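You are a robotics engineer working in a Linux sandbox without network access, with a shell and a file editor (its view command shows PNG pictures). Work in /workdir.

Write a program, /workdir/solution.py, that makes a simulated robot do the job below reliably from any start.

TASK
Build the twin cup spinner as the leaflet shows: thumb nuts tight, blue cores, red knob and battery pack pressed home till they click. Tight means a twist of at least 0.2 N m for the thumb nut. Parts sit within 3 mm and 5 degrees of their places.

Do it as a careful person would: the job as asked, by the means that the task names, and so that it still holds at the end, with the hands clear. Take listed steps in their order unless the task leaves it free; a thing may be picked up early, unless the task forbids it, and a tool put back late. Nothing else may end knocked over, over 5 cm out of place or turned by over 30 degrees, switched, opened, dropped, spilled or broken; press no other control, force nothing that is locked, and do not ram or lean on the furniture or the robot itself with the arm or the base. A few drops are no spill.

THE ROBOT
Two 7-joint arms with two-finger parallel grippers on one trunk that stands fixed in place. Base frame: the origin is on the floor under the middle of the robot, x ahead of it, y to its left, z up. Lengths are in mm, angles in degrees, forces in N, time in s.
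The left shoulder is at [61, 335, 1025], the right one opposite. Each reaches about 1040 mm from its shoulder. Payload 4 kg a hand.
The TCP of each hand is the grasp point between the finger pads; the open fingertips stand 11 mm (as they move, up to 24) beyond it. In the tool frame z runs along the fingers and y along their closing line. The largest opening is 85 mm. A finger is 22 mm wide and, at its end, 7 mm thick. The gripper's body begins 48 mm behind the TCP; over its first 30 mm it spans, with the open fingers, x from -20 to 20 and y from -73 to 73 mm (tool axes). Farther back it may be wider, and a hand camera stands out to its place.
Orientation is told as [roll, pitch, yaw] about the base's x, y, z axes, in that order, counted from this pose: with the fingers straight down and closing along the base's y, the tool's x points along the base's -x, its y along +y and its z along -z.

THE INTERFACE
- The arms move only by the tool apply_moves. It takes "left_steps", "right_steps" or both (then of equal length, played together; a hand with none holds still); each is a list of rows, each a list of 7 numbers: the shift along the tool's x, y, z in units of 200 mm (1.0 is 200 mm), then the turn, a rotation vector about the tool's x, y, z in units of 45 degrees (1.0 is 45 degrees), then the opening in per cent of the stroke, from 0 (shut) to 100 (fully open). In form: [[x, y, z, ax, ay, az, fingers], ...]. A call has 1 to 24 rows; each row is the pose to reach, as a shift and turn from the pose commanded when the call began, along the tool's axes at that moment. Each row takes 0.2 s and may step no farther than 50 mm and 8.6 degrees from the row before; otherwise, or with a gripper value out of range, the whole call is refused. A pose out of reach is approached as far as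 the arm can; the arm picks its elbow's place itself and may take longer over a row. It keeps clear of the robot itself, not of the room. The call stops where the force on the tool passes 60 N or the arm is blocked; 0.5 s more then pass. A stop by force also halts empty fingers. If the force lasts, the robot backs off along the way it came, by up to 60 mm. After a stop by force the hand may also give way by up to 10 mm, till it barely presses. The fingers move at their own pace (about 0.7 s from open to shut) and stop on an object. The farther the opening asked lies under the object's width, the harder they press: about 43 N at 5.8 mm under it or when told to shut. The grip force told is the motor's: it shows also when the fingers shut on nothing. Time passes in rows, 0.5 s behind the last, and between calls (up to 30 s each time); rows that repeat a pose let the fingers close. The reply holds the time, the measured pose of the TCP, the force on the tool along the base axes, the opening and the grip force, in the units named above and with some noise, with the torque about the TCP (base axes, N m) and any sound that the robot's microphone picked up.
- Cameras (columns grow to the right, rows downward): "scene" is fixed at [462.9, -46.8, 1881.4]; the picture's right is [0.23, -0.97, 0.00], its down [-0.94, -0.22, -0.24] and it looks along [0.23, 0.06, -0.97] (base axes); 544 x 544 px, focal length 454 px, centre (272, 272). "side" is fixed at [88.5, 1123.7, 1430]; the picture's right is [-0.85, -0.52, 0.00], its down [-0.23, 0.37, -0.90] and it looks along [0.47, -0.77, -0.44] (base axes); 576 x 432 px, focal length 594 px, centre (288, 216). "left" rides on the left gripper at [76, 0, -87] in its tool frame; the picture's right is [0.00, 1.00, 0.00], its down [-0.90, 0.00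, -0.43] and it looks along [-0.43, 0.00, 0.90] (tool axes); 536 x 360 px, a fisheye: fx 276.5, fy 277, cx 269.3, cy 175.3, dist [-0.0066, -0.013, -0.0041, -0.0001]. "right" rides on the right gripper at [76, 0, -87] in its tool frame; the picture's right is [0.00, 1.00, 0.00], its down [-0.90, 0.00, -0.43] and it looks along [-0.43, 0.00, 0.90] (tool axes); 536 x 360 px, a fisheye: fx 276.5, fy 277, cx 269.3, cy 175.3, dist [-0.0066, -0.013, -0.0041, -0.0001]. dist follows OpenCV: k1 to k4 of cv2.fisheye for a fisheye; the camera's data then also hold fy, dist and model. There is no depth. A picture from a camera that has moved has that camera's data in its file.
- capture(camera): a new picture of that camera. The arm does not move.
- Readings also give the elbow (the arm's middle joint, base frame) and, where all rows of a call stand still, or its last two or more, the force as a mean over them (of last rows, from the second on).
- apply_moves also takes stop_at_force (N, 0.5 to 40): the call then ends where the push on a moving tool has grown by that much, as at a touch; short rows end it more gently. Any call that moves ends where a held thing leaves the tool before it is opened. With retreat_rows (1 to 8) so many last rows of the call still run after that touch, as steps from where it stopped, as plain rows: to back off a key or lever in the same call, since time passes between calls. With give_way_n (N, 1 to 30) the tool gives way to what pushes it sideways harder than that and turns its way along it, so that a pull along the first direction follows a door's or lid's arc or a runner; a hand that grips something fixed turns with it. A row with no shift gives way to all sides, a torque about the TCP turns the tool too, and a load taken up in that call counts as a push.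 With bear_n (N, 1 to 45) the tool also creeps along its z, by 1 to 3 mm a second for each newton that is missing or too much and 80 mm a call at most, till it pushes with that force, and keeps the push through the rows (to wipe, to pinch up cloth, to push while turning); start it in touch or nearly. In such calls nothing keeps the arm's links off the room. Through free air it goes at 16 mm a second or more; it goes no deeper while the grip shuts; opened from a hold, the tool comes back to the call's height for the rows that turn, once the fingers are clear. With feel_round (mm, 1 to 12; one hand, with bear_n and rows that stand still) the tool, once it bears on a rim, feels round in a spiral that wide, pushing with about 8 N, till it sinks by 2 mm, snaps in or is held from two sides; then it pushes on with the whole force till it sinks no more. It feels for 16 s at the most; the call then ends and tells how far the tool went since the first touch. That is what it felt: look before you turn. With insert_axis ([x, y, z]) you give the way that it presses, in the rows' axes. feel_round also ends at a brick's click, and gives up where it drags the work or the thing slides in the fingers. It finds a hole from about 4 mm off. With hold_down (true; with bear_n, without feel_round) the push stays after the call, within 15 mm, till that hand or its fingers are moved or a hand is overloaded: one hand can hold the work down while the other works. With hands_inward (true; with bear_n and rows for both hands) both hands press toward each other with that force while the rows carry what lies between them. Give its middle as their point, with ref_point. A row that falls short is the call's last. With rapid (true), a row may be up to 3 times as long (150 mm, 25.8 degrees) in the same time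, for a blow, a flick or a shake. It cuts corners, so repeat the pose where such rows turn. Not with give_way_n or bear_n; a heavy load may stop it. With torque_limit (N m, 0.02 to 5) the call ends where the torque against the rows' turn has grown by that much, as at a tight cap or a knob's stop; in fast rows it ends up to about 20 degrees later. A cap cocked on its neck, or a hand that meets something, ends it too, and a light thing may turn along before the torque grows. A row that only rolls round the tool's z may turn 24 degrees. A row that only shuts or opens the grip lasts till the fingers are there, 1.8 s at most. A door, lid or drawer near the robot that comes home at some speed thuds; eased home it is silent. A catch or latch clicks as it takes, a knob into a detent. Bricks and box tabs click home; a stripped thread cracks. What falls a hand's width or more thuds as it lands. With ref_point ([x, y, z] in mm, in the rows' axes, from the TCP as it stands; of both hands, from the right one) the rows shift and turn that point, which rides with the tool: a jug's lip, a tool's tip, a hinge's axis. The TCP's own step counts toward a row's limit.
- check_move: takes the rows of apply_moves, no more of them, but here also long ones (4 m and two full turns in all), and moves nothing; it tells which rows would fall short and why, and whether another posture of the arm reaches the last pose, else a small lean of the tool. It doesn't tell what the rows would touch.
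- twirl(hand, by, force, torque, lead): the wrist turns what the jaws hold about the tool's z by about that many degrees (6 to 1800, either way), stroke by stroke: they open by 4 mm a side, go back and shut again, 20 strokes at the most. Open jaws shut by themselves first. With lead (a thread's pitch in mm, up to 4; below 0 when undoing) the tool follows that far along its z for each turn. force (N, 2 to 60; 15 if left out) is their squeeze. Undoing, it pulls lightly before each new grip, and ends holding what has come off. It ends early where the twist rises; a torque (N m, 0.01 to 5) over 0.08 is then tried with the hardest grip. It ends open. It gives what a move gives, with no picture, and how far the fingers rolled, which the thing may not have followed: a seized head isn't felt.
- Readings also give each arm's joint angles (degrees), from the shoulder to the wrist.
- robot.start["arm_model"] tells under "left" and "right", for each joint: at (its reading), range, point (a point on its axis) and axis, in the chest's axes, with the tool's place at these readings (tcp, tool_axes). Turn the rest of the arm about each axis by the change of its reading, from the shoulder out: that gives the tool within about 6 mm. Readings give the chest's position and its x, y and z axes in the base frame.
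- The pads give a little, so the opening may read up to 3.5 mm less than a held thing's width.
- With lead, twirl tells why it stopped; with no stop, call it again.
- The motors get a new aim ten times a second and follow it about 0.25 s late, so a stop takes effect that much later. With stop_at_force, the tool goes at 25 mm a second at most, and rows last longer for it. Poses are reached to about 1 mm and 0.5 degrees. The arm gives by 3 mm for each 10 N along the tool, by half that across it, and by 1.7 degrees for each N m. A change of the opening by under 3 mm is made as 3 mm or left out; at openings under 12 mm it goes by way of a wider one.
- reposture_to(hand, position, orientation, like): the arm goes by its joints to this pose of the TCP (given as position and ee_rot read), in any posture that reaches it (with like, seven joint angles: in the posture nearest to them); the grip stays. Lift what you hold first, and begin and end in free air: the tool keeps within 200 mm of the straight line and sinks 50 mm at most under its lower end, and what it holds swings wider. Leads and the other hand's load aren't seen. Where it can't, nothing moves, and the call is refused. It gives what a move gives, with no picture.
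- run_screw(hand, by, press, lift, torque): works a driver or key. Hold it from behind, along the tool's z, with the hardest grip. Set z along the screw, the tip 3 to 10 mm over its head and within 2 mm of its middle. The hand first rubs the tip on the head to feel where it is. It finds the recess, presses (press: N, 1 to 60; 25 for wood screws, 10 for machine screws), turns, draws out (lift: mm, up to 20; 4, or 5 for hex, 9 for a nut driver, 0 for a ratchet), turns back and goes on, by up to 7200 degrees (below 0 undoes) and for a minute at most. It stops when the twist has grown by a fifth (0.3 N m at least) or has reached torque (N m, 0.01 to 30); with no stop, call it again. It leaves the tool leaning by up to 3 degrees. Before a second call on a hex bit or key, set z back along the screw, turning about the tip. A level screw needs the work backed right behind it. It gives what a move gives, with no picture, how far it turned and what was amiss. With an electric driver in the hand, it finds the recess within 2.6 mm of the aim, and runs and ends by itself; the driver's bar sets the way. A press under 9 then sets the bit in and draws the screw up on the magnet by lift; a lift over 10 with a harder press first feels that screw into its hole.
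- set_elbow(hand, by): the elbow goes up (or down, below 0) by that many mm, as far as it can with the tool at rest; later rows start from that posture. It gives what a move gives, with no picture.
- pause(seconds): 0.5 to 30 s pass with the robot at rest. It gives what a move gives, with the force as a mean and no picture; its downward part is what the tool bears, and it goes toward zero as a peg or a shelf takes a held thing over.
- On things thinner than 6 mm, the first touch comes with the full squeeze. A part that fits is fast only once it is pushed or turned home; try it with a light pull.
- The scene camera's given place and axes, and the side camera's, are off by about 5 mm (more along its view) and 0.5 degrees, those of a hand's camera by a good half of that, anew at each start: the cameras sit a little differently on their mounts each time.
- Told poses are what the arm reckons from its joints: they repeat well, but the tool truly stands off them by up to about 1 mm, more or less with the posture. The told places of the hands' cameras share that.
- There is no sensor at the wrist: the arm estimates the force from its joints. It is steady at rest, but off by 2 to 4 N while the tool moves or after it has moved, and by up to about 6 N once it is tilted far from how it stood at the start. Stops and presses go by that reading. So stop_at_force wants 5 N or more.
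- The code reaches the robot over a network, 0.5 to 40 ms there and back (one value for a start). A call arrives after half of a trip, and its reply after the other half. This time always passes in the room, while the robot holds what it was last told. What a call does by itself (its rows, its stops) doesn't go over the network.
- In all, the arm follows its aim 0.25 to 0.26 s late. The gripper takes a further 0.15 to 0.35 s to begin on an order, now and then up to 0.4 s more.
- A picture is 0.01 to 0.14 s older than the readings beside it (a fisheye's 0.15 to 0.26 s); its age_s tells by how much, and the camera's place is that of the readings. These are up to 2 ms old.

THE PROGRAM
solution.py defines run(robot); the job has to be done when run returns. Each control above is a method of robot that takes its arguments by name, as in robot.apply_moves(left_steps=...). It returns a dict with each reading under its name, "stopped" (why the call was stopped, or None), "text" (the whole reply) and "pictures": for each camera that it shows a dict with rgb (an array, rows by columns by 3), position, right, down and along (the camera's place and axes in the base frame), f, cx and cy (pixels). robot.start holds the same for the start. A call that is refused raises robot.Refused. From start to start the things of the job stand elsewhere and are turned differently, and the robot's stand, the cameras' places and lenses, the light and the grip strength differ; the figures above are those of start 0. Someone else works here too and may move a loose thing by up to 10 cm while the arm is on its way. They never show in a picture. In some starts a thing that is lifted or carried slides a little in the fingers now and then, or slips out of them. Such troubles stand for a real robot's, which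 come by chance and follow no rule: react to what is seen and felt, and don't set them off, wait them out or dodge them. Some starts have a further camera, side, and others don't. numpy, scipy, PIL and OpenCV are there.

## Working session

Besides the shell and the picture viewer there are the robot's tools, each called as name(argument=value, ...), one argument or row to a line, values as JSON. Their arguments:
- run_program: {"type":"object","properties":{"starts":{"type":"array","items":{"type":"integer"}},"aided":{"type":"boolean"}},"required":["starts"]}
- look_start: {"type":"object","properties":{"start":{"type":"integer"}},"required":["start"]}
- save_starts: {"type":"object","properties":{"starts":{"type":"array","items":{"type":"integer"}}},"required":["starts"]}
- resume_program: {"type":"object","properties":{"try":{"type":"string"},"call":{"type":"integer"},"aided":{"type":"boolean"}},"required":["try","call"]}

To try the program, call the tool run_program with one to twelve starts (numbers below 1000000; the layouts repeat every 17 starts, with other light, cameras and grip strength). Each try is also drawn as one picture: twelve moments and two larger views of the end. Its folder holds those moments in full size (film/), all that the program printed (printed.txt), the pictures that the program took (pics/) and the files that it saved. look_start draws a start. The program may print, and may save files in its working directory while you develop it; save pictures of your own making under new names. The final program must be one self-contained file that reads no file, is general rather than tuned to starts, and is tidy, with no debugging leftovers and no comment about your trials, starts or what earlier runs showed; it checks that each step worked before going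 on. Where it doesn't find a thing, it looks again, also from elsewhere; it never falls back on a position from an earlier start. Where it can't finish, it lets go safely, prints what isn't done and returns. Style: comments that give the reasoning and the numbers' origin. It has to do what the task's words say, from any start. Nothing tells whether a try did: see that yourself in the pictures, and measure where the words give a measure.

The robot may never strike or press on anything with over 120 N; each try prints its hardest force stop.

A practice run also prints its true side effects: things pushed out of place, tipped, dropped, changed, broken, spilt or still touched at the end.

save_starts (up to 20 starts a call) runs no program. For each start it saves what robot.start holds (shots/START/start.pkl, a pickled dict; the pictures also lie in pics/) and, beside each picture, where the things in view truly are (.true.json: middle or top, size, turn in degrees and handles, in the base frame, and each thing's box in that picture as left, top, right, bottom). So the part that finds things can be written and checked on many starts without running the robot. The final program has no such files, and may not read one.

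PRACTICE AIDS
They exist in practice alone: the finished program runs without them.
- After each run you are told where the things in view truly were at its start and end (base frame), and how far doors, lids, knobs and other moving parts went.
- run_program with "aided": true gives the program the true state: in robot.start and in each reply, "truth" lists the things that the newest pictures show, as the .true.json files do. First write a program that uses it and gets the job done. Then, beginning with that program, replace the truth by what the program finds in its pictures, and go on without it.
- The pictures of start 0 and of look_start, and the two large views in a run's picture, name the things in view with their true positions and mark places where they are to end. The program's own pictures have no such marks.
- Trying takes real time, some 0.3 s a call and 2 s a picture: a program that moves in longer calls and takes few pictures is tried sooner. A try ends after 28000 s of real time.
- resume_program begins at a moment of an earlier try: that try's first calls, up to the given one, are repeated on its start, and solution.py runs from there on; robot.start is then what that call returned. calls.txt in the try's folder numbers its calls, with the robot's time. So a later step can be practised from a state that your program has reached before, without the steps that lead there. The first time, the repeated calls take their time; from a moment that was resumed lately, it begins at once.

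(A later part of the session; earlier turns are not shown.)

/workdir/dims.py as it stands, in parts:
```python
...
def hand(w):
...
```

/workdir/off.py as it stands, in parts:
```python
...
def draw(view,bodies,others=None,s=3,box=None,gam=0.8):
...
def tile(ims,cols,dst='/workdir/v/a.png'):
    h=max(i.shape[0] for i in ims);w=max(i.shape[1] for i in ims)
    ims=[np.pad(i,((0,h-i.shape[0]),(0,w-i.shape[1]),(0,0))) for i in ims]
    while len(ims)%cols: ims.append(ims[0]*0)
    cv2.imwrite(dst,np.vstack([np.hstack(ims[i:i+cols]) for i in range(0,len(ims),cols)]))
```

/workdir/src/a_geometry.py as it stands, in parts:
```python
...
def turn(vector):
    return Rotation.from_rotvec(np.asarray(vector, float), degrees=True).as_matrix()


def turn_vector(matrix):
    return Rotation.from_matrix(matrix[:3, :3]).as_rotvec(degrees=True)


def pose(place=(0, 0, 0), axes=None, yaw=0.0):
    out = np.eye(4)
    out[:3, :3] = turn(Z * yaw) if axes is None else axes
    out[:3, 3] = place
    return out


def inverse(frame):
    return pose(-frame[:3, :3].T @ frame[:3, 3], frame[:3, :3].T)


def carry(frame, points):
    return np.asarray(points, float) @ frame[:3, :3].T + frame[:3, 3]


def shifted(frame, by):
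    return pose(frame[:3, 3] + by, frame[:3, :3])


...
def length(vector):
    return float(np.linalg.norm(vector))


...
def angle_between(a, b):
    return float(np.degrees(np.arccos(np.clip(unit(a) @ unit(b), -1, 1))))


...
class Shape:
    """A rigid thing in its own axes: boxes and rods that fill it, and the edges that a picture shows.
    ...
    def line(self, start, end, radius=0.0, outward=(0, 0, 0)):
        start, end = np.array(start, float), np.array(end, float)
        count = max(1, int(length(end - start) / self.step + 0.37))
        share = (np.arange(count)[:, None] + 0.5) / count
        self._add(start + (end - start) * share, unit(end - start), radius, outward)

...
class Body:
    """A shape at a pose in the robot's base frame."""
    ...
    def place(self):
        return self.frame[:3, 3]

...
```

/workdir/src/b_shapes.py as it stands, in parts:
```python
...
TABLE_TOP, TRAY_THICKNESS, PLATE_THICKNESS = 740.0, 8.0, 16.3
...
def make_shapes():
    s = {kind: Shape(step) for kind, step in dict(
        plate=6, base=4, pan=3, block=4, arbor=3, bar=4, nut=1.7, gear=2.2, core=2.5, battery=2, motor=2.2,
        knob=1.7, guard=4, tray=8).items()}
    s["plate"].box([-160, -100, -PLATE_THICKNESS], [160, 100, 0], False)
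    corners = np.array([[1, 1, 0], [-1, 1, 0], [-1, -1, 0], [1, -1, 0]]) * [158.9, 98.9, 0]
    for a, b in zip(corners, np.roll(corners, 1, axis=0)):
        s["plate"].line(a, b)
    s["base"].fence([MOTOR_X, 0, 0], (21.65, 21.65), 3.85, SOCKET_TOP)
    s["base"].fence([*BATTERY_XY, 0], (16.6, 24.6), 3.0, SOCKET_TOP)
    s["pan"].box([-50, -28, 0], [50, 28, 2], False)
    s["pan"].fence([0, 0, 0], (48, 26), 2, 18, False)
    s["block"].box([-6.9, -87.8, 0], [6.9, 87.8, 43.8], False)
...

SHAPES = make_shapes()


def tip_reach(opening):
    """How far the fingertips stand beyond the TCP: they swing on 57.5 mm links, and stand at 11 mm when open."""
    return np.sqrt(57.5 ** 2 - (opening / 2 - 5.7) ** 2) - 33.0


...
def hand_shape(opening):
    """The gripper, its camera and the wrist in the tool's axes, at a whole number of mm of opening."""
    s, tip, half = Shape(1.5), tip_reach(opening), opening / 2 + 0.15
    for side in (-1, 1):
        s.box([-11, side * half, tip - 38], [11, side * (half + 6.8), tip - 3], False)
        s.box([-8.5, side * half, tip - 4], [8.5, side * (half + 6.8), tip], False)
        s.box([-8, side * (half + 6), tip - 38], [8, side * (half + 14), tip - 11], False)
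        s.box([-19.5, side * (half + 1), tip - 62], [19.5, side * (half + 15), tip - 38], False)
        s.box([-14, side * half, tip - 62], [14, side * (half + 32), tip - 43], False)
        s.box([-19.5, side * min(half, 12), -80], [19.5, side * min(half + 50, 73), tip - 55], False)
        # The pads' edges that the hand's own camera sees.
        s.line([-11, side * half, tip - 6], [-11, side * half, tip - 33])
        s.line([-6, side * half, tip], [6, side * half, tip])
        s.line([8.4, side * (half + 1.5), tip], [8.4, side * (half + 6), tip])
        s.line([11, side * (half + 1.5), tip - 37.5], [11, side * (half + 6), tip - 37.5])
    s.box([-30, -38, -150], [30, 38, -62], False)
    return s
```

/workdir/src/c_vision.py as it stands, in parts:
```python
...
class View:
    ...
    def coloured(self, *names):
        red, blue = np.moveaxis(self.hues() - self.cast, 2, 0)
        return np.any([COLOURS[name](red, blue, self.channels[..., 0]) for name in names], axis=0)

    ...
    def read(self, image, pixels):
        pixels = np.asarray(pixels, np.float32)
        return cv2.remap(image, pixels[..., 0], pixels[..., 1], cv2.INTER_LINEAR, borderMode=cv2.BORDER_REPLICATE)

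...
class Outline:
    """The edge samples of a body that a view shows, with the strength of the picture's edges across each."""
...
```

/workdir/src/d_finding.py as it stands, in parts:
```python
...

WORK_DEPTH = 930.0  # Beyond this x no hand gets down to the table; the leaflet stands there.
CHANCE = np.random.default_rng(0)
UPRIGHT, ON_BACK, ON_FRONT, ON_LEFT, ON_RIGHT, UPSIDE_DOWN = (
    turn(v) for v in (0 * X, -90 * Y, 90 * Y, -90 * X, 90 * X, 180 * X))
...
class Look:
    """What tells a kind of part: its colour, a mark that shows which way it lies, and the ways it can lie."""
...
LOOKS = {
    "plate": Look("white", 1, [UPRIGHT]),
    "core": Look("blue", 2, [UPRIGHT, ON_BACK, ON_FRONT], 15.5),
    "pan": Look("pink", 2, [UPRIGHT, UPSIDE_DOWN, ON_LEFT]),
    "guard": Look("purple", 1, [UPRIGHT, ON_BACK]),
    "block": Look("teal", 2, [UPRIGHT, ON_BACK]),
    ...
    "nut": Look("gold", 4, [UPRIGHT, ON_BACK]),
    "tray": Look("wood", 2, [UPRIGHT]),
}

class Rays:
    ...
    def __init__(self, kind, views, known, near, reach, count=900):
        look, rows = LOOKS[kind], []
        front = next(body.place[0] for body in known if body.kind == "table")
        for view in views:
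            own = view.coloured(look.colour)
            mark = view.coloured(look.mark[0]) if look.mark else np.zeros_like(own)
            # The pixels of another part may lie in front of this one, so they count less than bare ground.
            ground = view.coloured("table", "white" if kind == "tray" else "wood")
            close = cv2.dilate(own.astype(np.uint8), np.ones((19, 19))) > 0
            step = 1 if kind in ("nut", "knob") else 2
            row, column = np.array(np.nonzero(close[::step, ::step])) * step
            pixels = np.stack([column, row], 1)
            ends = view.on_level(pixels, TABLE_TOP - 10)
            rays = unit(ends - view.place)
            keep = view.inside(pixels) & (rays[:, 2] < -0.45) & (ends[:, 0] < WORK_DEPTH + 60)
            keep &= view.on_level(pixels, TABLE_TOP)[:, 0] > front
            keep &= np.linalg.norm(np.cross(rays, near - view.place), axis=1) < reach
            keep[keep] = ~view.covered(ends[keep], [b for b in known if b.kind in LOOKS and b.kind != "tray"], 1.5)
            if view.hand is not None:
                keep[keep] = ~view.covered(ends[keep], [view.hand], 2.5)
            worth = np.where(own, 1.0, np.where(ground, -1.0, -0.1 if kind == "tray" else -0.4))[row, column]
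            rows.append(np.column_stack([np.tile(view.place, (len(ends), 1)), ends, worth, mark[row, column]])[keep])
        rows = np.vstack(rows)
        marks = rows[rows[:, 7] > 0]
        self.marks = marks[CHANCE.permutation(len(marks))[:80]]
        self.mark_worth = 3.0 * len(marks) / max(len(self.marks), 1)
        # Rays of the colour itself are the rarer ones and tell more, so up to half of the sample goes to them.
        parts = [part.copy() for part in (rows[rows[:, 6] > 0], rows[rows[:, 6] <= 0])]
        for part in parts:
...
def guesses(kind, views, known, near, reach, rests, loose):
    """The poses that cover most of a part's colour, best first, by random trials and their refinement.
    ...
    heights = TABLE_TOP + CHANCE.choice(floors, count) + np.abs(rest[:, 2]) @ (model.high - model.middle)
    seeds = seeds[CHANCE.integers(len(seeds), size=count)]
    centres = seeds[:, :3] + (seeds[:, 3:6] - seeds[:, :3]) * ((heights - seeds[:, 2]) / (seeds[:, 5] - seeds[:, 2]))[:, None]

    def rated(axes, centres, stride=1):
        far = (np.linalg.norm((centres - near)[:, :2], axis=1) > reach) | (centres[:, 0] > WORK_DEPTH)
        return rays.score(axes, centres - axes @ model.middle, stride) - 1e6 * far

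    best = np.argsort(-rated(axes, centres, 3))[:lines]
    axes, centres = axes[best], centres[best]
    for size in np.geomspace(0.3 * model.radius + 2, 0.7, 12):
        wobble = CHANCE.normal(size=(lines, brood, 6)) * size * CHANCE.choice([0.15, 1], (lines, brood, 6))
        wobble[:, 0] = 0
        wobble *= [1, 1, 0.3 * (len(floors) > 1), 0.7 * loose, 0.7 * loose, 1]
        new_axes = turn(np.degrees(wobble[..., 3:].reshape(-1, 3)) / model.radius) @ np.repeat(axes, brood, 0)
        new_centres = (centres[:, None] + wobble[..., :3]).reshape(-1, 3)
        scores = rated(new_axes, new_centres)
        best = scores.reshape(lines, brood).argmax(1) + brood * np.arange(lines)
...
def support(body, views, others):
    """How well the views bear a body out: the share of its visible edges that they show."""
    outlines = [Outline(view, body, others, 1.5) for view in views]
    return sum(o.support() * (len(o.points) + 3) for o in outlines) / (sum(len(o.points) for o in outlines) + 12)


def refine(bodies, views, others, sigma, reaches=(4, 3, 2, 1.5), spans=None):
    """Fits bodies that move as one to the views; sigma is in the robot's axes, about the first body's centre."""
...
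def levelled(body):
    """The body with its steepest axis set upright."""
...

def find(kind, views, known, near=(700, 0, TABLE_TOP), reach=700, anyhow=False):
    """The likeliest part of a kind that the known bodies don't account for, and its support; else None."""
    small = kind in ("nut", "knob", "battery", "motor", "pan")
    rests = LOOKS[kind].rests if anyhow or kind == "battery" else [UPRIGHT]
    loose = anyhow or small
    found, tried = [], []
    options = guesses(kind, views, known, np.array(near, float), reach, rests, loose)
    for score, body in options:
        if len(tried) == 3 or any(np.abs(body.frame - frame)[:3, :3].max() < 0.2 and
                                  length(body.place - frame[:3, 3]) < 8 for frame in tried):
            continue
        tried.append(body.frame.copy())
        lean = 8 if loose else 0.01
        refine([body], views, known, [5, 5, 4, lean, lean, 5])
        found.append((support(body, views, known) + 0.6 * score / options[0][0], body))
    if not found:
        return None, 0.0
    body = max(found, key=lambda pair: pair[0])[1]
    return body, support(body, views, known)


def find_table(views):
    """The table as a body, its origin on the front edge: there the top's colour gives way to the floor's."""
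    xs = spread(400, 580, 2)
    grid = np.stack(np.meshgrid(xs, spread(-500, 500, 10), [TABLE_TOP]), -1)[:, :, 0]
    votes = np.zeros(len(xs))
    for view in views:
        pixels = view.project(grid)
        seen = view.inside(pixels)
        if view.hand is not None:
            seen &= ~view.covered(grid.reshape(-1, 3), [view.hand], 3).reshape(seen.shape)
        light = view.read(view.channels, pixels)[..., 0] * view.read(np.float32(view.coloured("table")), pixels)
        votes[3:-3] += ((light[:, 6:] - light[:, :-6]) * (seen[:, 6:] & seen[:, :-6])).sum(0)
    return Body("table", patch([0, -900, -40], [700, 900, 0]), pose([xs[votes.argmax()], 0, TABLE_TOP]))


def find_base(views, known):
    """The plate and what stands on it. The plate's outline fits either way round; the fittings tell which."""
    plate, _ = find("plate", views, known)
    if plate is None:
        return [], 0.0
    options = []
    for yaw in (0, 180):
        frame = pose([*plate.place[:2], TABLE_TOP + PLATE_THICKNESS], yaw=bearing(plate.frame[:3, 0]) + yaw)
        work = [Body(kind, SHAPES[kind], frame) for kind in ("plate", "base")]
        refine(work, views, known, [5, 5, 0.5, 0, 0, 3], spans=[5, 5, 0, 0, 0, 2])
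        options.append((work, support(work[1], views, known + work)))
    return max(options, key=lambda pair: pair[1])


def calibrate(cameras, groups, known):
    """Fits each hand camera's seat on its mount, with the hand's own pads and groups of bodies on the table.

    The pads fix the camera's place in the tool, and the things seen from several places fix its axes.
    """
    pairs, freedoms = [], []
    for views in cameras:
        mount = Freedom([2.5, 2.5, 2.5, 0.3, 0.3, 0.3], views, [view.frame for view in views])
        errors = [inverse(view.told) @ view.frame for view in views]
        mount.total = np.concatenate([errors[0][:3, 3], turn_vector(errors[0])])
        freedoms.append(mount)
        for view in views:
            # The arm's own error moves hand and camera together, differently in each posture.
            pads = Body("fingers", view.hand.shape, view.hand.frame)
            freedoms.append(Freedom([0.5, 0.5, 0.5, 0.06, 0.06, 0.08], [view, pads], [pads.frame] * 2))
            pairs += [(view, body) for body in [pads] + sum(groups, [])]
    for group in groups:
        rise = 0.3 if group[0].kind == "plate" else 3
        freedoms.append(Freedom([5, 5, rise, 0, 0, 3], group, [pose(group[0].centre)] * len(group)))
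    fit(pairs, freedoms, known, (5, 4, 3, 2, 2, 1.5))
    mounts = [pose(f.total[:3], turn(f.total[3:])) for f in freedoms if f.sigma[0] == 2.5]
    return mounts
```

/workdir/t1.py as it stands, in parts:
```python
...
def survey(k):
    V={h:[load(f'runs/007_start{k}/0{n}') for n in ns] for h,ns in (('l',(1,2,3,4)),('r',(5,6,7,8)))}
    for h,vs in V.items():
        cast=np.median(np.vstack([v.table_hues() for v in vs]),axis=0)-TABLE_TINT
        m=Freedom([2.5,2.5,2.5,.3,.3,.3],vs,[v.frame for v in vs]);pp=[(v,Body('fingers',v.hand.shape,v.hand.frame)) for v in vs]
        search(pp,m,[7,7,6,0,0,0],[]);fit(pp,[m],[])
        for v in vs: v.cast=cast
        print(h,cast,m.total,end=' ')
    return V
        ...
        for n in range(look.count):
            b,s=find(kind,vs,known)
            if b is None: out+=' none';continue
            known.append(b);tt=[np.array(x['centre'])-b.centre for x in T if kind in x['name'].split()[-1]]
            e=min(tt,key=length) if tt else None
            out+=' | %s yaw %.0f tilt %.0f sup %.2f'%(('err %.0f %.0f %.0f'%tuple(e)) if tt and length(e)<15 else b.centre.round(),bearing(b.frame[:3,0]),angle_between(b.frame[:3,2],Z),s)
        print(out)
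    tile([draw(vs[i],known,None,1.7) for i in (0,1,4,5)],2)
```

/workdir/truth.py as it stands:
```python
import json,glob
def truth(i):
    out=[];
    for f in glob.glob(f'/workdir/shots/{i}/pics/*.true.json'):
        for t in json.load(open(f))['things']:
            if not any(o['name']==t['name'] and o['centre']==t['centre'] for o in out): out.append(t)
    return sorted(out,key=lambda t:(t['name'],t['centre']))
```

```bash
cd /workdir && python3 - <<'E'
s=open('src/d_finding.py').read()
a=s.index("def find(kind");b=s.index("def find_table")
s=s[:a]+'''def ground(points, known):
    """The height of the table, tray or plate under each point."""
    height = np.full(len(points), TABLE_TOP)
    for body in known:
        if body.kind in ("tray", "plate"):
            local = carry(inverse(body.frame), points)
            height[(np.abs(local[:, :2]) < body.high[:2]).all(1)] = body.place[2]
    return height


def lowered(body, known):
    """The body moved up or down till it just touches the ground."""
    skin = carry(body.frame, body.shape.skin())
    return body.at(shifted(body.frame, Z * (ground(skin, known) - skin[:, 2]).max()))


def ways_to_lie(body, known):
    """The poses near the body's in which it can be at rest: level, on its cradle, or leaning on a board's edge."""
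    level = lowered(levelled(body), known)
    ways = [level]
    if LOOKS[body.kind].cradle:
        ways.append(level.at(shifted(level.frame, Z * LOOKS[body.kind].cradle)))
    for board in (b for b in known if b.kind in ("tray", "plate")):
        local = carry(inverse(board.frame), body.centre)[:2]
        beyond = np.abs(local) - board.high[:2]
        if -3 < beyond.max() < body.radius:
            outward = board.frame[:3, beyond.argmax()] * np.sign(local[beyond.argmax()])
            for angle in (8, 16, 28, 42):
                axes = turn(np.cross(Z, outward) * angle) @ level.frame[:3, :3]
                ways.append(lowered(body.at(pose(body.centre - axes @ body.middle, axes)), known))
    return ways


def settle(body, views, known):
    """Fits a loose part, freely and in each way that it can lie; returns the best and its support."""
    options = []
    for way in [] if body.kind in ("plate", "tray") else ways_to_lie(body, known):
        lean = 0.01 if angle_between(way.frame[:3, np.abs(way.frame[2, :3]).argmax()], Z) % 179 < 1 else 4
        refine([way], views, known, [5, 5, 0.5, lean, lean, 5], spans=[4, 4, 0, 0, 0, 0])
        options.append((way, support(way, views, known)))
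    lean = 0.01 if body.kind in ("plate", "tray") else 8
    refine([body], views, known, [5, 5, 4, lean, lean, 5])
    # A free fit always matches a little better than a bound one, so it has to win by a margin.
    options.append((body, support(body, views, known) - 0.06 * bool(options)))
    return max(options, key=lambda pair: pair[1])


def find(kind, views, known, near=(700, 0, TABLE_TOP), reach=700, anyhow=False):
    """The likeliest part of a kind that the known bodies don't account for; None if the views show none."""
    rests = LOOKS[kind].rests if anyhow or kind == "battery" else [UPRIGHT]
    loose = anyhow or kind in ("nut", "knob", "battery", "motor", "pan")
    decoys = []
    for _ in range(3):
        options = guesses(kind, views, known + decoys, np.array(near, float), reach, rests, loose)
        found, tried = [], []
        for score, body in options:
            if len(tried) < 3 and not any(alike(body, other) for other in tried):
                tried.append(body.at(body.frame))
                body, share = settle(body, views, known)
                found.append((share + 0.4 * score / options[0][0], share, body))
        if not found:
            break
        # True parts show over 0.6 of their edges, and mere patches of their colour under 0.45.
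        good = [entry for entry in found if entry[1] > 0.52]
        if good:
            return max(good, key=lambda entry: entry[0])[2]
        decoys += tried
    return None


def alike(body, other):
    """Whether two poses of a kind fill about the same space in the same way."""
    apart = turn_vector(inverse(body.frame) @ other.frame)
    if body.kind in ROUND:
        apart = angle_between(body.frame[:3, ROUND[body.kind]], other.frame[:3, ROUND[body.kind]])
    elif body.kind in TWOFOLD:
        apart = min(length(apart), length(turn_vector(inverse(body.frame) @ other.frame @ pose(yaw=180))))
    return length(apart) < 12 and length(body.centre - other.centre) < 8


'''+s[b:]
s=s.replace("""[b for b in known if b.kind in LOOKS and b.kind != "tray"]""","solid")
s=s.replace("""        for view in views:
            own =""","""        solid = [body for body in known if body.kind in LOOKS and (body.kind != "tray" or kind == "tray")]
        for view in views:
            own =""")
s=s.replace("""            ground = view.coloured("table",""","""            bare = view.coloured("table",""").replace("np.where(ground, -1.0","np.where(bare, -1.0")
s=s.replace("""    best = np.argsort(-rated(axes, centres, 3))[:lines]
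""","""    # No spot gets more than half of the lines of search, lest one patch of colour take them all.
    scores, best = rated(axes, centres, 3), []
    for n in np.argsort(-scores):
        if len(best) < lines and sum(length(centres[n] - centres[k]) < 1.5 * model.radius for k in best) < lines // 2:
            best.append(n)
    best = (best * lines)[:lines]
""")
s=s.replace("""    plate, _ = find(""","""    plate = find(""")
s=s.replace('''    "tray": Look("wood", 2, [UPRIGHT]),\n''','').replace('''    "core": Look("blue"''','''    "tray": Look("wood", 2, [UPRIGHT]),\n    "core": Look("blue"''')
s=s.replace("WORK_DEPTH = 930.0","WORK_DEPTH = 910.0")
open('src/d_finding.py','w').write(s)
s=open('src/b_shapes.py').read()
s=s.replace("SHAPES = make_shapes()\n","""SHAPES = make_shapes()
ROUND = {"arbor": 0, "gear": 0, "core": 0, "nut": 2, "knob": 2}  # the axis that each is round about
TWOFOLD = ("plate", "tray", "pan", "block", "bar", "guard")  # the same after half a turn about z
""")
open('src/b_shapes.py','w').write(s)
s=open('t1.py').read()
s=s.replace("b,s=find(kind,vs,known)","b=find(kind,vs,known)").replace("known.append(b);","s=support(b,vs,known);known.append(b);").replace("        print(out)","        print(out,'t%.0f'%(time.time()-t))")
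open('t1.py','w').write(s)
E
(OMP_NUM_THREADS=1 python3 t1.py 1 2 > v/o1.txt &  OMP_NUM_THREADS=1 python3 t1.py 6 5 > v/o2.txt; wait); cat v/o1.txt v/o2.txt
```

```text
l [-0.05  0.07] [ 0.64  1.43  2.88 -0.04 -0.05 -0.08] r [-0.    0.03] [-3.15 -0.19  1.57 -0.   -0.12  0.03] 
table 500.0 base [720.19 -71.92 754.3 ] 4.867833421945172 0.5586409924570034
[(array([1.64, 0.79, 3.4 ]), array([-0.48, -0.42,  0.14])), (array([-1.89, -0.48,  2.22]), array([-0.07, -0.49,  0.41]))] [720.6  -71.29 754.56] 0.7800043672145746 2.249499797821045
tray | [ 701. -342.  742.] yaw 0 tilt 0 sup 0.60 none t5
core | err -1 1 2 yaw -86 tilt 0 sup 0.58 none t8
pan | err -3 1 2 yaw -86 tilt 4 sup 0.62 | err -1 -1 2 yaw -87 tilt 1 sup 0.59 t9
guard | err 2 2 3 yaw 90 tilt 0 sup 0.77 t10
block | err 3 0 1 yaw -90 tilt 0 sup 0.83 | err 2 0 1 yaw -90 tilt 0 sup 0.85 t12
motor | err 3 1 3 yaw 60 tilt 0 sup 0.79 t13
arbor | err -2 -1 8 yaw -86 tilt 0 sup 0.65 | err -3 -1 8 yaw 94 tilt 0 sup 0.58 t16
gear | err 2 -0 2 yaw -89 tilt 0 sup 0.59 | err 2 0 -1 yaw -90 tilt 0 sup 0.71 t18
bar | err 2 1 3 yaw -90 tilt 0 sup 0.73 | err 2 1 3 yaw 90 tilt 0 sup 0.77 t21
battery | [ 569. -363.  767.] yaw 82 tilt 103 sup 0.73 t22
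knob | [ 564. -296.  753.] yaw 67 tilt 0 sup 0.68 t22
nut | [732. 189. 753.] yaw -58 tilt 8 sup 0.61 | [535. 351. 744.] yaw -28 tilt 4 sup 0.73 | err -3 3 3 yaw 179 tilt 22 sup 0.64 none t28
l [-0.02  0.01] [-3.49 -1.17  5.38  0.08 -0.08  0.14] r [ 0.01 -0.01] [-2.05  2.04  1.44 -0.05 -0.12 -0.12] 
table 500.0 base [703.06 -12.86 756.12] -89.27451566749234 0.5960646706674914
[(array([-3.45, -1.63,  5.57]), array([-0.2 , -0.12,  0.09])), (array([-2.26,  1.55,  1.56]), array([-0.19, -0.05, -0.24]))] [703.51 -12.78 756.43] 0.8393852815797269 1.501887559890747
tray | [ 699. -344.  744.] yaw -177 tilt 0 sup 0.68 | [703. 306. 743.] yaw 180 tilt 0 sup 0.65 t2
core | err -1 -0 1 yaw -90 tilt 0 sup 0.77 | err -0 -1 1 yaw -90 tilt 0 sup 0.71 t5
pan | err -2 1 1 yaw 90 tilt 0 sup 0.75 | err -2 -1 2 yaw -90 tilt 0 sup 0.75 t6
guard | err -1 -0 1 yaw -87 tilt 0 sup 0.82 t7
block | err -2 -1 -0 yaw 93 tilt 0 sup 0.87 | err -1 -1 -0 yaw 93 tilt 0 sup 0.85 t10
motor | err -0 -1 1 yaw 90 tilt 0 sup 0.84 t11
arbor | err -1 -0 1 yaw -90 tilt 0 sup 0.77 | err -1 -2 1 yaw 90 tilt 0 sup 0.56 t14
gear | err -2 -1 1 yaw -87 tilt 0 sup 0.72 | err -1 -1 1 yaw -87 tilt 0 sup 0.65 t16
bar | err -1 -1 0 yaw 93 tilt 0 sup 0.83 | err -1 -0 0 yaw 93 tilt 0 sup 0.88 t18
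battery | [ 615. -376.  763.] yaw -155 tilt 90 sup 0.87 t18
knob | [ 560. -325.  755.] yaw 170 tilt 0 sup 0.73 t20
nut | [570. 366. 754.] yaw -117 tilt 0 sup 0.73 | [547. 221. 755.] yaw -63 tilt 0 sup 0.67 | err -3 -1 -3 yaw -66 tilt 44 sup 0.66 | [543. 271. 754.] yaw 103 tilt 0 sup 0.62 t26
l [ 0.03 -0.04] [ 2.71 -0.26 -4.95 -0.04  0.11  0.09] r [-0.02  0.02] [-1.65  0.65  0.16 -0.01 -0.09 -0.14] 
table 502.0 base [741.21  -9.23 756.13] -94.05318892373012 0.5248149713414979
[(array([ 3.69, -0.77, -4.61]), array([-0.35, -0.32,  0.09])), (array([-1.95,  0.8 ,  0.18]), array([ 0.06, -0.05, -0.36]))] [741.02  -8.7  756.12] 0.7548116474923907 1.9224083423614502
tray | [ 709. -338.  744.] yaw -2 tilt 0 sup 0.60 | [690. 320. 743.] yaw 180 tilt 0 sup 0.55 t3
core | err -0 -0 1 yaw -90 tilt 0 sup 0.57 | err 1 -0 1 yaw -90 tilt 0 sup 0.61 t5
pan | err -3 -1 -2 yaw 92 tilt 7 sup 0.69 | err -3 -3 1 yaw 90 tilt 0 sup 0.66 t6
guard none t8
block | err -1 -0 0 yaw 88 tilt 0 sup 0.80 | err -2 -1 -0 yaw -92 tilt 0 sup 0.83 t10
motor | err -1 0 0 yaw -92 tilt 0 sup 0.67 t11
arbor | err -0 0 1 yaw -90 tilt 0 sup 0.78 | err -0 0 1 yaw -90 tilt 0 sup 0.67 t13
gear | err -2 1 0 yaw -92 tilt 0 sup 0.64 | err -1 1 0 yaw -91 tilt 0 sup 0.63 t15
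bar | err -3 -1 -0 yaw -91 tilt 0 sup 0.78 | err -2 -1 -0 yaw -92 tilt 0 sup 0.74 t18
battery | [ 535. -377.  768.] yaw 121 tilt 0 sup 0.54 t20
knob | [ 541. -217.  754.] yaw -116 tilt 30 sup 0.69 t22
nut | err 1 -1 1 yaw -102 tilt 0 sup 0.56 | [555. 232. 754.] yaw 105 tilt 0 sup 0.68 | [542. 177. 751.] yaw -45 tilt 14 sup 0.54 none t28
l [ 0.02 -0.04] [-3.56 -0.27  6.11  0.04 -0.03  0.23] r [ 0.09 -0.07] [ 0.54 -0.13  1.8   0.03  0.16  0.17] 
table 498.0 base [694.27 102.27 755.86] -164.6816499619546 0.6658082968285272
[(array([-3.8 , -0.61,  6.22]), array([-0.07,  0.12,  0.25])), (array([ 0.02, -0.41,  1.98]), array([-0.05,  0.33,  0.02]))] [693.84 101.34 756.11] 0.825101864848803 1.492980718612671
tray | [ 680. -185.  745.] yaw -180 tilt 0 sup 0.56 | [710. 462. 743.] yaw -178 tilt 0 sup 0.73 t2
core | err -0 0 4 yaw 92 tilt 3 sup 0.62 | err -1 -1 2 yaw -88 tilt 0 sup 0.84 t4
pan | err -2 0 1 yaw 92 tilt 0 sup 0.67 | err -1 -1 4 yaw 93 tilt 3 sup 0.76 t5
guard | err -0 -0 -1 yaw -90 tilt 0 sup 0.84 t6
block | err -1 0 -0 yaw 90 tilt 0 sup 0.82 | err -1 -0 -1 yaw -90 tilt 0 sup 0.87 t8
motor | err -1 -0 -1 yaw -90 tilt 0 sup 0.76 t9
arbor | err -1 -2 1 yaw 92 tilt 0 sup 0.62 | err -1 1 1 yaw 92 tilt 0 sup 0.68 t15
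gear | err -1 0 -1 yaw -89 tilt 0 sup 0.66 | err -1 1 -0 yaw -89 tilt 0 sup 0.64 t18
bar | err -8 -0 -0 yaw 90 tilt 0 sup 0.63 | err -9 -0 -1 yaw -90 tilt 0 sup 0.66 t20
battery | [ 524. -251.  763.] yaw -173 tilt 77 sup 0.78 t21
knob | [ 626. -197.  756.] yaw -96 tilt 0 sup 0.80 t22
nut | [571. 429. 753.] yaw -99 tilt 0 sup 0.75 | [699. 352. 754.] yaw -169 tilt 0 sup 0.75 | err -0 -1 1 yaw -131 tilt 0 sup 0.64 | [569. 489. 753.] yaw -141 tilt 0 sup 0.75 t26
```

```bash
cd /workdir && sed -i 's/refine(work, views, known, \[5, 5, 0.5, 0, 0, 3\]/refine(work, views, known, [5, 5, 0, 0, 0, 3]/; s/rise = 0.3 if group/rise = 0 if group/' src/d_finding.py && cat > t2.py <<'E'
from t1 import *
for k in map(int,sys.argv[1:]):
    V=survey(k);vs=V['l']+V['r'];known=[find_table(vs)]
    work,s=find_base(vs,known);known+=work
    M=calibrate([V['l'],V['r']],[work],known);print('\n',[(m[:3,3],turn_vector(m)) for m in M],work[0].place,support(work[1],vs,known))
    for v in vs:
        w=[b.at(b.frame) for b in work];refine(w,[v],[],[5,5,5,1,1,1]);o=Outline(v,w[1],w,2)
        own=inverse(v.hand.frame)@v.frame@inverse(M[v in V['r']])@inverse(v.told)@v.hand.frame
        print(len(o.points),round(support(work[1],[v],work),2),round(support(w[1],[v],w),2),w[0].place-work[0].place,turn_vector(w[0].frame@inverse(work[0].frame)),own[:3,3],turn_vector(own),v.focal)
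tile([draw(vs[i],work+[Body('fingers',vs[i].hand.shape,vs[i].hand.frame)],work,1.8) for i in (2,6)],2)
E
python3 t2.py 6 1
```

```text
l [ 0.03 -0.04] [ 2.71 -0.26 -4.95 -0.04  0.11  0.09] r [-0.02  0.02] [-1.65  0.65  0.16 -0.01 -0.09 -0.14] 
 [(array([ 3.66, -0.77, -4.66]), array([-0.35, -0.31,  0.09])), (array([-1.93,  0.85,  0.11]), array([ 0.07, -0.05, -0.36]))] [740.98  -8.7  756.3 ] 0.7545106253520657
369 0.57 0.63 [-1.55  0.92  1.66] [-0.35 -0.36 -0.64] [-0.86 -0.26  0.4 ] [ 0.05 -0.08  0.07] [276.5 277. ]
489 0.88 0.89 [-0.04 -0.95 -0.74] [-0.09  0.09 -0.02] [-0.07 -0.31 -0.33] [-0.01 -0.    0.02] [276.5 277. ]
900 0.78 0.79 [-0.12  0.03 -0.17] [-0.02  0.37 -0.03] [1.71 0.86 0.47] [-0.04  0.11  0.03] [276.5 277. ]
448 0.64 0.82 [-1.22  0.69 -1.2 ] [ 0.46  0.14 -0.85] [-1.09 -0.38 -0.4 ] [ 0.03 -0.04 -0.12] [276.5 277. ]
674 0.77 0.77 [-0.23 -0.65  0.64] [-0.28  0.01 -0.07] [ 0.57 -0.29 -0.04] [0.05 0.02 0.05] [276.5 277. ]
722 0.77 0.77 [ 0.23 -0.07  0.16] [ 0.09 -0.13  0.11] [-1.71  0.32 -0.08] [-0.02 -0.07 -0.22] [276.5 277. ]
830 0.71 0.75 [-0.03  0.07 -0.75] [-0.41 -0.04 -0.17] [ 0.5   1.21 -0.48] [ 0.02  0.02 -0.15] [276.5 277. ]
670 0.74 0.75 [ 0.11 -0.11  0.03] [-0.    0.15  0.14] [ 0.34 -0.28  0.17] [-0.02  0.04  0.25] [276.5 277. ]
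l [-0.05  0.07] [ 0.64  1.43  2.88 -0.04 -0.05 -0.08] r [-0.    0.03] [-3.15 -0.19  1.57 -0.   -0.12  0.03] 
 [(array([1.49, 1.24, 2.64]), array([-0.43, -0.31,  0.16])), (array([-1.57, -0.36,  0.5 ]), array([-0.1 , -0.51,  0.4 ]))] [720.32 -71.35 756.3 ] 0.7798694079612754
136 0.44 0.55 [ 3.07 -4.5  -2.53] [-0.31 -0.22 -0.09] [-0.09 -0.22  0.24] [ 0.03 -0.01  0.01] [276.5 277. ]
137 0.79 0.8 [0.74 1.9  1.17] [-0.88  0.4   0.18] [-0.32  0.14 -0.3 ] [-0.03 -0.01  0.06] [276.5 277. ]
545 0.71 0.72 [ 0.01 -0.04 -0.03] [-0.09  0.07 -0.05] [-0.    0.15 -0.04] [ 0.01  0.02 -0.04] [276.5 277. ]
299 0.76 0.76 [-0.01 -0.01 -0.35] [ 0.03  0.07 -0.01] [-0.69 -0.13 -0.17] [ 0.01 -0.01 -0.01] [276.5 277. ]
659 0.8 0.81 [ 0.11  0.18 -0.52] [-0.12  0.03  0.03] [ 0.24 -0.26 -0.89] [0.07 0.03 0.05] [276.5 277. ]
473 0.78 0.79 [ 0.04 -0.05 -0.05] [-0.17 -0.11 -0.01] [-0.49  0.2   0.01] [-0.01 -0.04 -0.03] [276.5 277. ]
600 0.76 0.77 [ 0.02 -0.02  0.26] [-0.3   0.09 -0.09] [-0.17  0.25  0.4 ] [ 0.04 -0.01 -0.11] [276.5 277. ]
672 0.81 0.82 [-0.14  0.2   0.1 ] [-0.17  0.05  0.08] [-0.29  0.99  0.52] [-0.09  0.02  0.12] [276.5 277. ]
```

View /workdir/v/a.png

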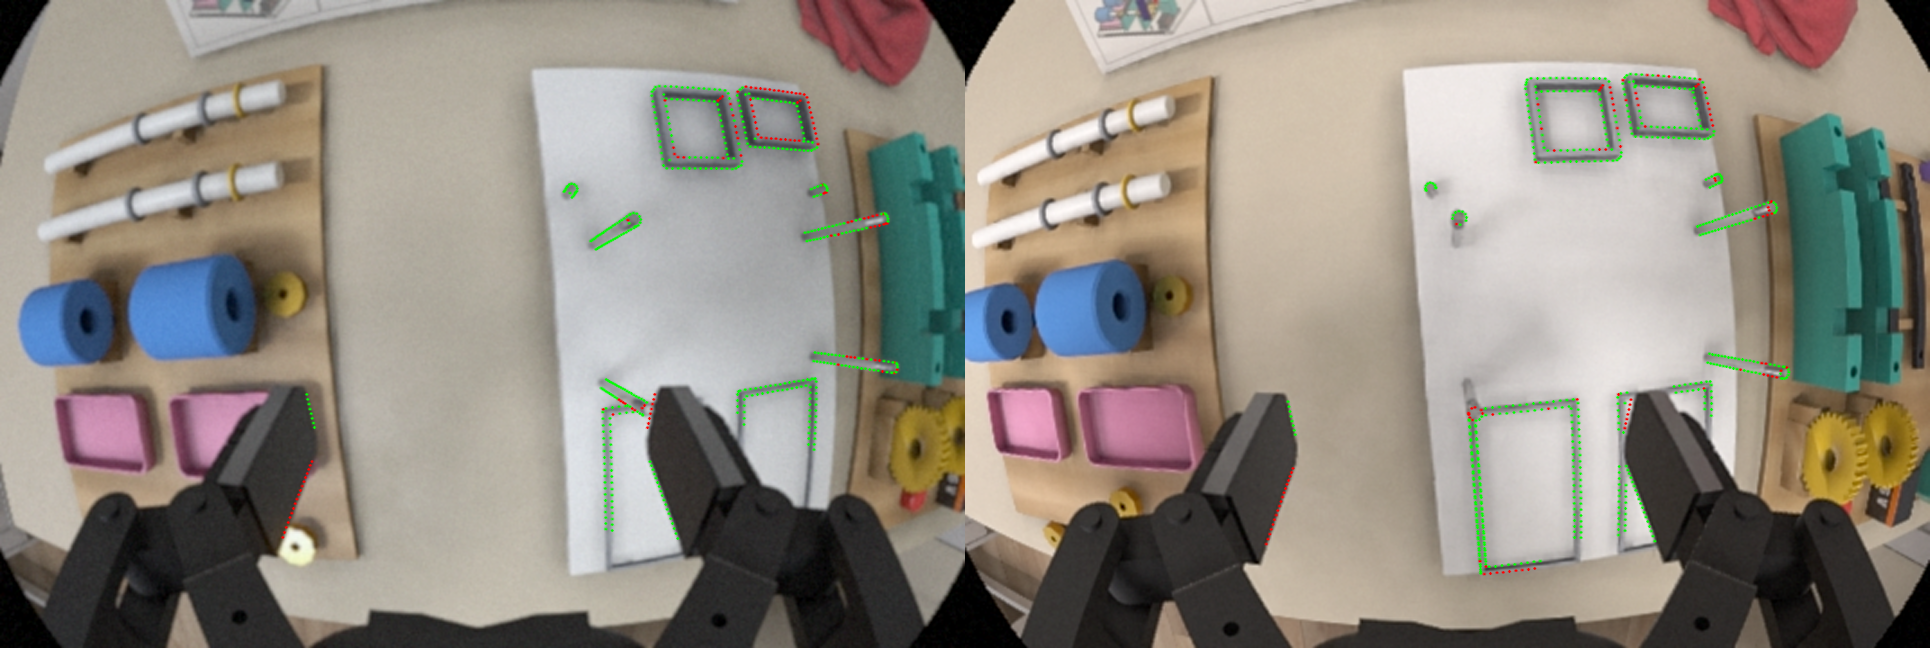

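```bash
cd /workdir && python3 - <<'E'
s=open('src/b_shapes.py').read()
a=s.index("        # The pads' edges");b=s.index("    s.box([-30, -38")
s=s[:a]+s[b:]
s+='''

def pad_edges(opening):
    """The edges of the finger pads that the hand's own camera sees."""
    s, tip, half = Shape(0.8), tip_reach(opening), opening / 2 + 0.15
    s.box([0, 0, -61], [1, 1, -60], False)
    for side in (-1, 1):
        s.line([-11, side * half, tip - 6], [-11, side * half, tip - 33])
        s.line([-6, side * half, tip], [6, side * half, tip])
        s.line([8.4, side * (half + 1.5), tip], [8.4, side * (half + 6), tip])
        s.line([11, side * (half + 6.5), tip - 4], [11, side * (half + 6.5), tip - 10])
        s.line([11, side * (half + 1.5), tip - 37.5], [11, side * (half + 6), tip - 37.5])
    return s
'''
s=s.replace("s, tip, half = Shape(1.5), tip_reach","s, tip, half = Shape(), tip_reach")
s=s.replace("""s["plate"].box([-160, -100, -PLATE_THICKNESS], [160, 100, 0], False)""","""s["plate"].box([-158.9, -98.9, -PLATE_THICKNESS], [158.9, 98.9, 0], False)""")
open('src/b_shapes.py','w').write(s)
s=open('src/d_finding.py').read()
s=s.replace("""pads = Body("fingers", view.hand.shape, view.hand.frame)""","""pads = Body("fingers", pad_edges(WIDEST), view.hand.frame)""").replace("[0.5, 0.5, 0.5, 0.06, 0.06, 0.08]","[0.6, 0.6, 0.6, 0.1, 0.1, 0.12]")
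open('src/d_finding.py','w').write(s)
s=open('src/b_shapes.py').read()
s=s.replace("def tip_reach","WIDEST = 85.1\n\n\ndef tip_reach").replace("\n\n\nWIDEST","\nWIDEST")
open('src/b_shapes.py','w').write(s)
E
sed -i "s/Body('fingers',v.hand.shape,v.hand.frame)/Body('fingers',pad_edges(85.1),v.hand.frame)/" t1.py
cat > t2.py <<'E'
from t1 import *
ims=[]
for k in map(int,sys.argv[1:]):
    V=survey(k);vs=V['l']+V['r'];known=[find_table(vs)]
    work,s=find_base(vs,known);known+=work
    M=calibrate([V['l'],V['r']],[work],known);print('\n',*[np.r_[m[:3,3],turn_vector(m)] for m in M],work[0].place,round(support(work[1],vs,known),2))
    for h,m in zip('lr',M):
        v=V[h][2];v.frame=v.told@m;f=Body('fingers',pad_edges(85.1),v.hand.frame);ims.append(draw(v,[f],[],3,(110,200,420,320),.5));print(round(Outline(v,f,[],2).support(),2),end=' ')
    print()
tile(ims,2)
E
python3 t2.py 1 6 3
```

```text
l [-0.05  0.07] [ 0.62  1.3   2.63 -0.06 -0.06 -0.09] r [-0.    0.03] [-3.23 -0.83  1.79 -0.12 -0.13  0.02] 
 [ 1.25  0.83  2.79 -0.37 -0.31  0.03] [-1.65 -0.95  1.1  -0.07 -0.54  0.3 ] [720.95 -71.08 756.3 ] 0.78
0.85 0.86 
l [ 0.03 -0.04] [ 3.01 -0.23 -5.25 -0.01  0.02  0.22] r [-0.02  0.02] [-1.62  0.7  -0.1   0.04 -0.1  -0.12] 
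 [ 3.79 -0.74 -5.03 -0.31 -0.32  0.24] [-1.68  0.63 -0.05 -0.01 -0.09 -0.16] [741.26  -8.82 756.3 ] 0.79
0.91 0.91 
l [-0.  0.] [-2.07  1.27  1.95 -0.03 -0.03  0.2 ] r [-0.06  0.03] [ 0.05  0.12  4.75 -0.1  -0.02 -0.26] 
 [-1.94  0.86  1.94 -0.3  -0.08  0.24] [-0.09 -0.07  4.79 -0.2   0.05 -0.26] [690.48  35.7  756.3 ] 0.81
0.92 0.93 
```

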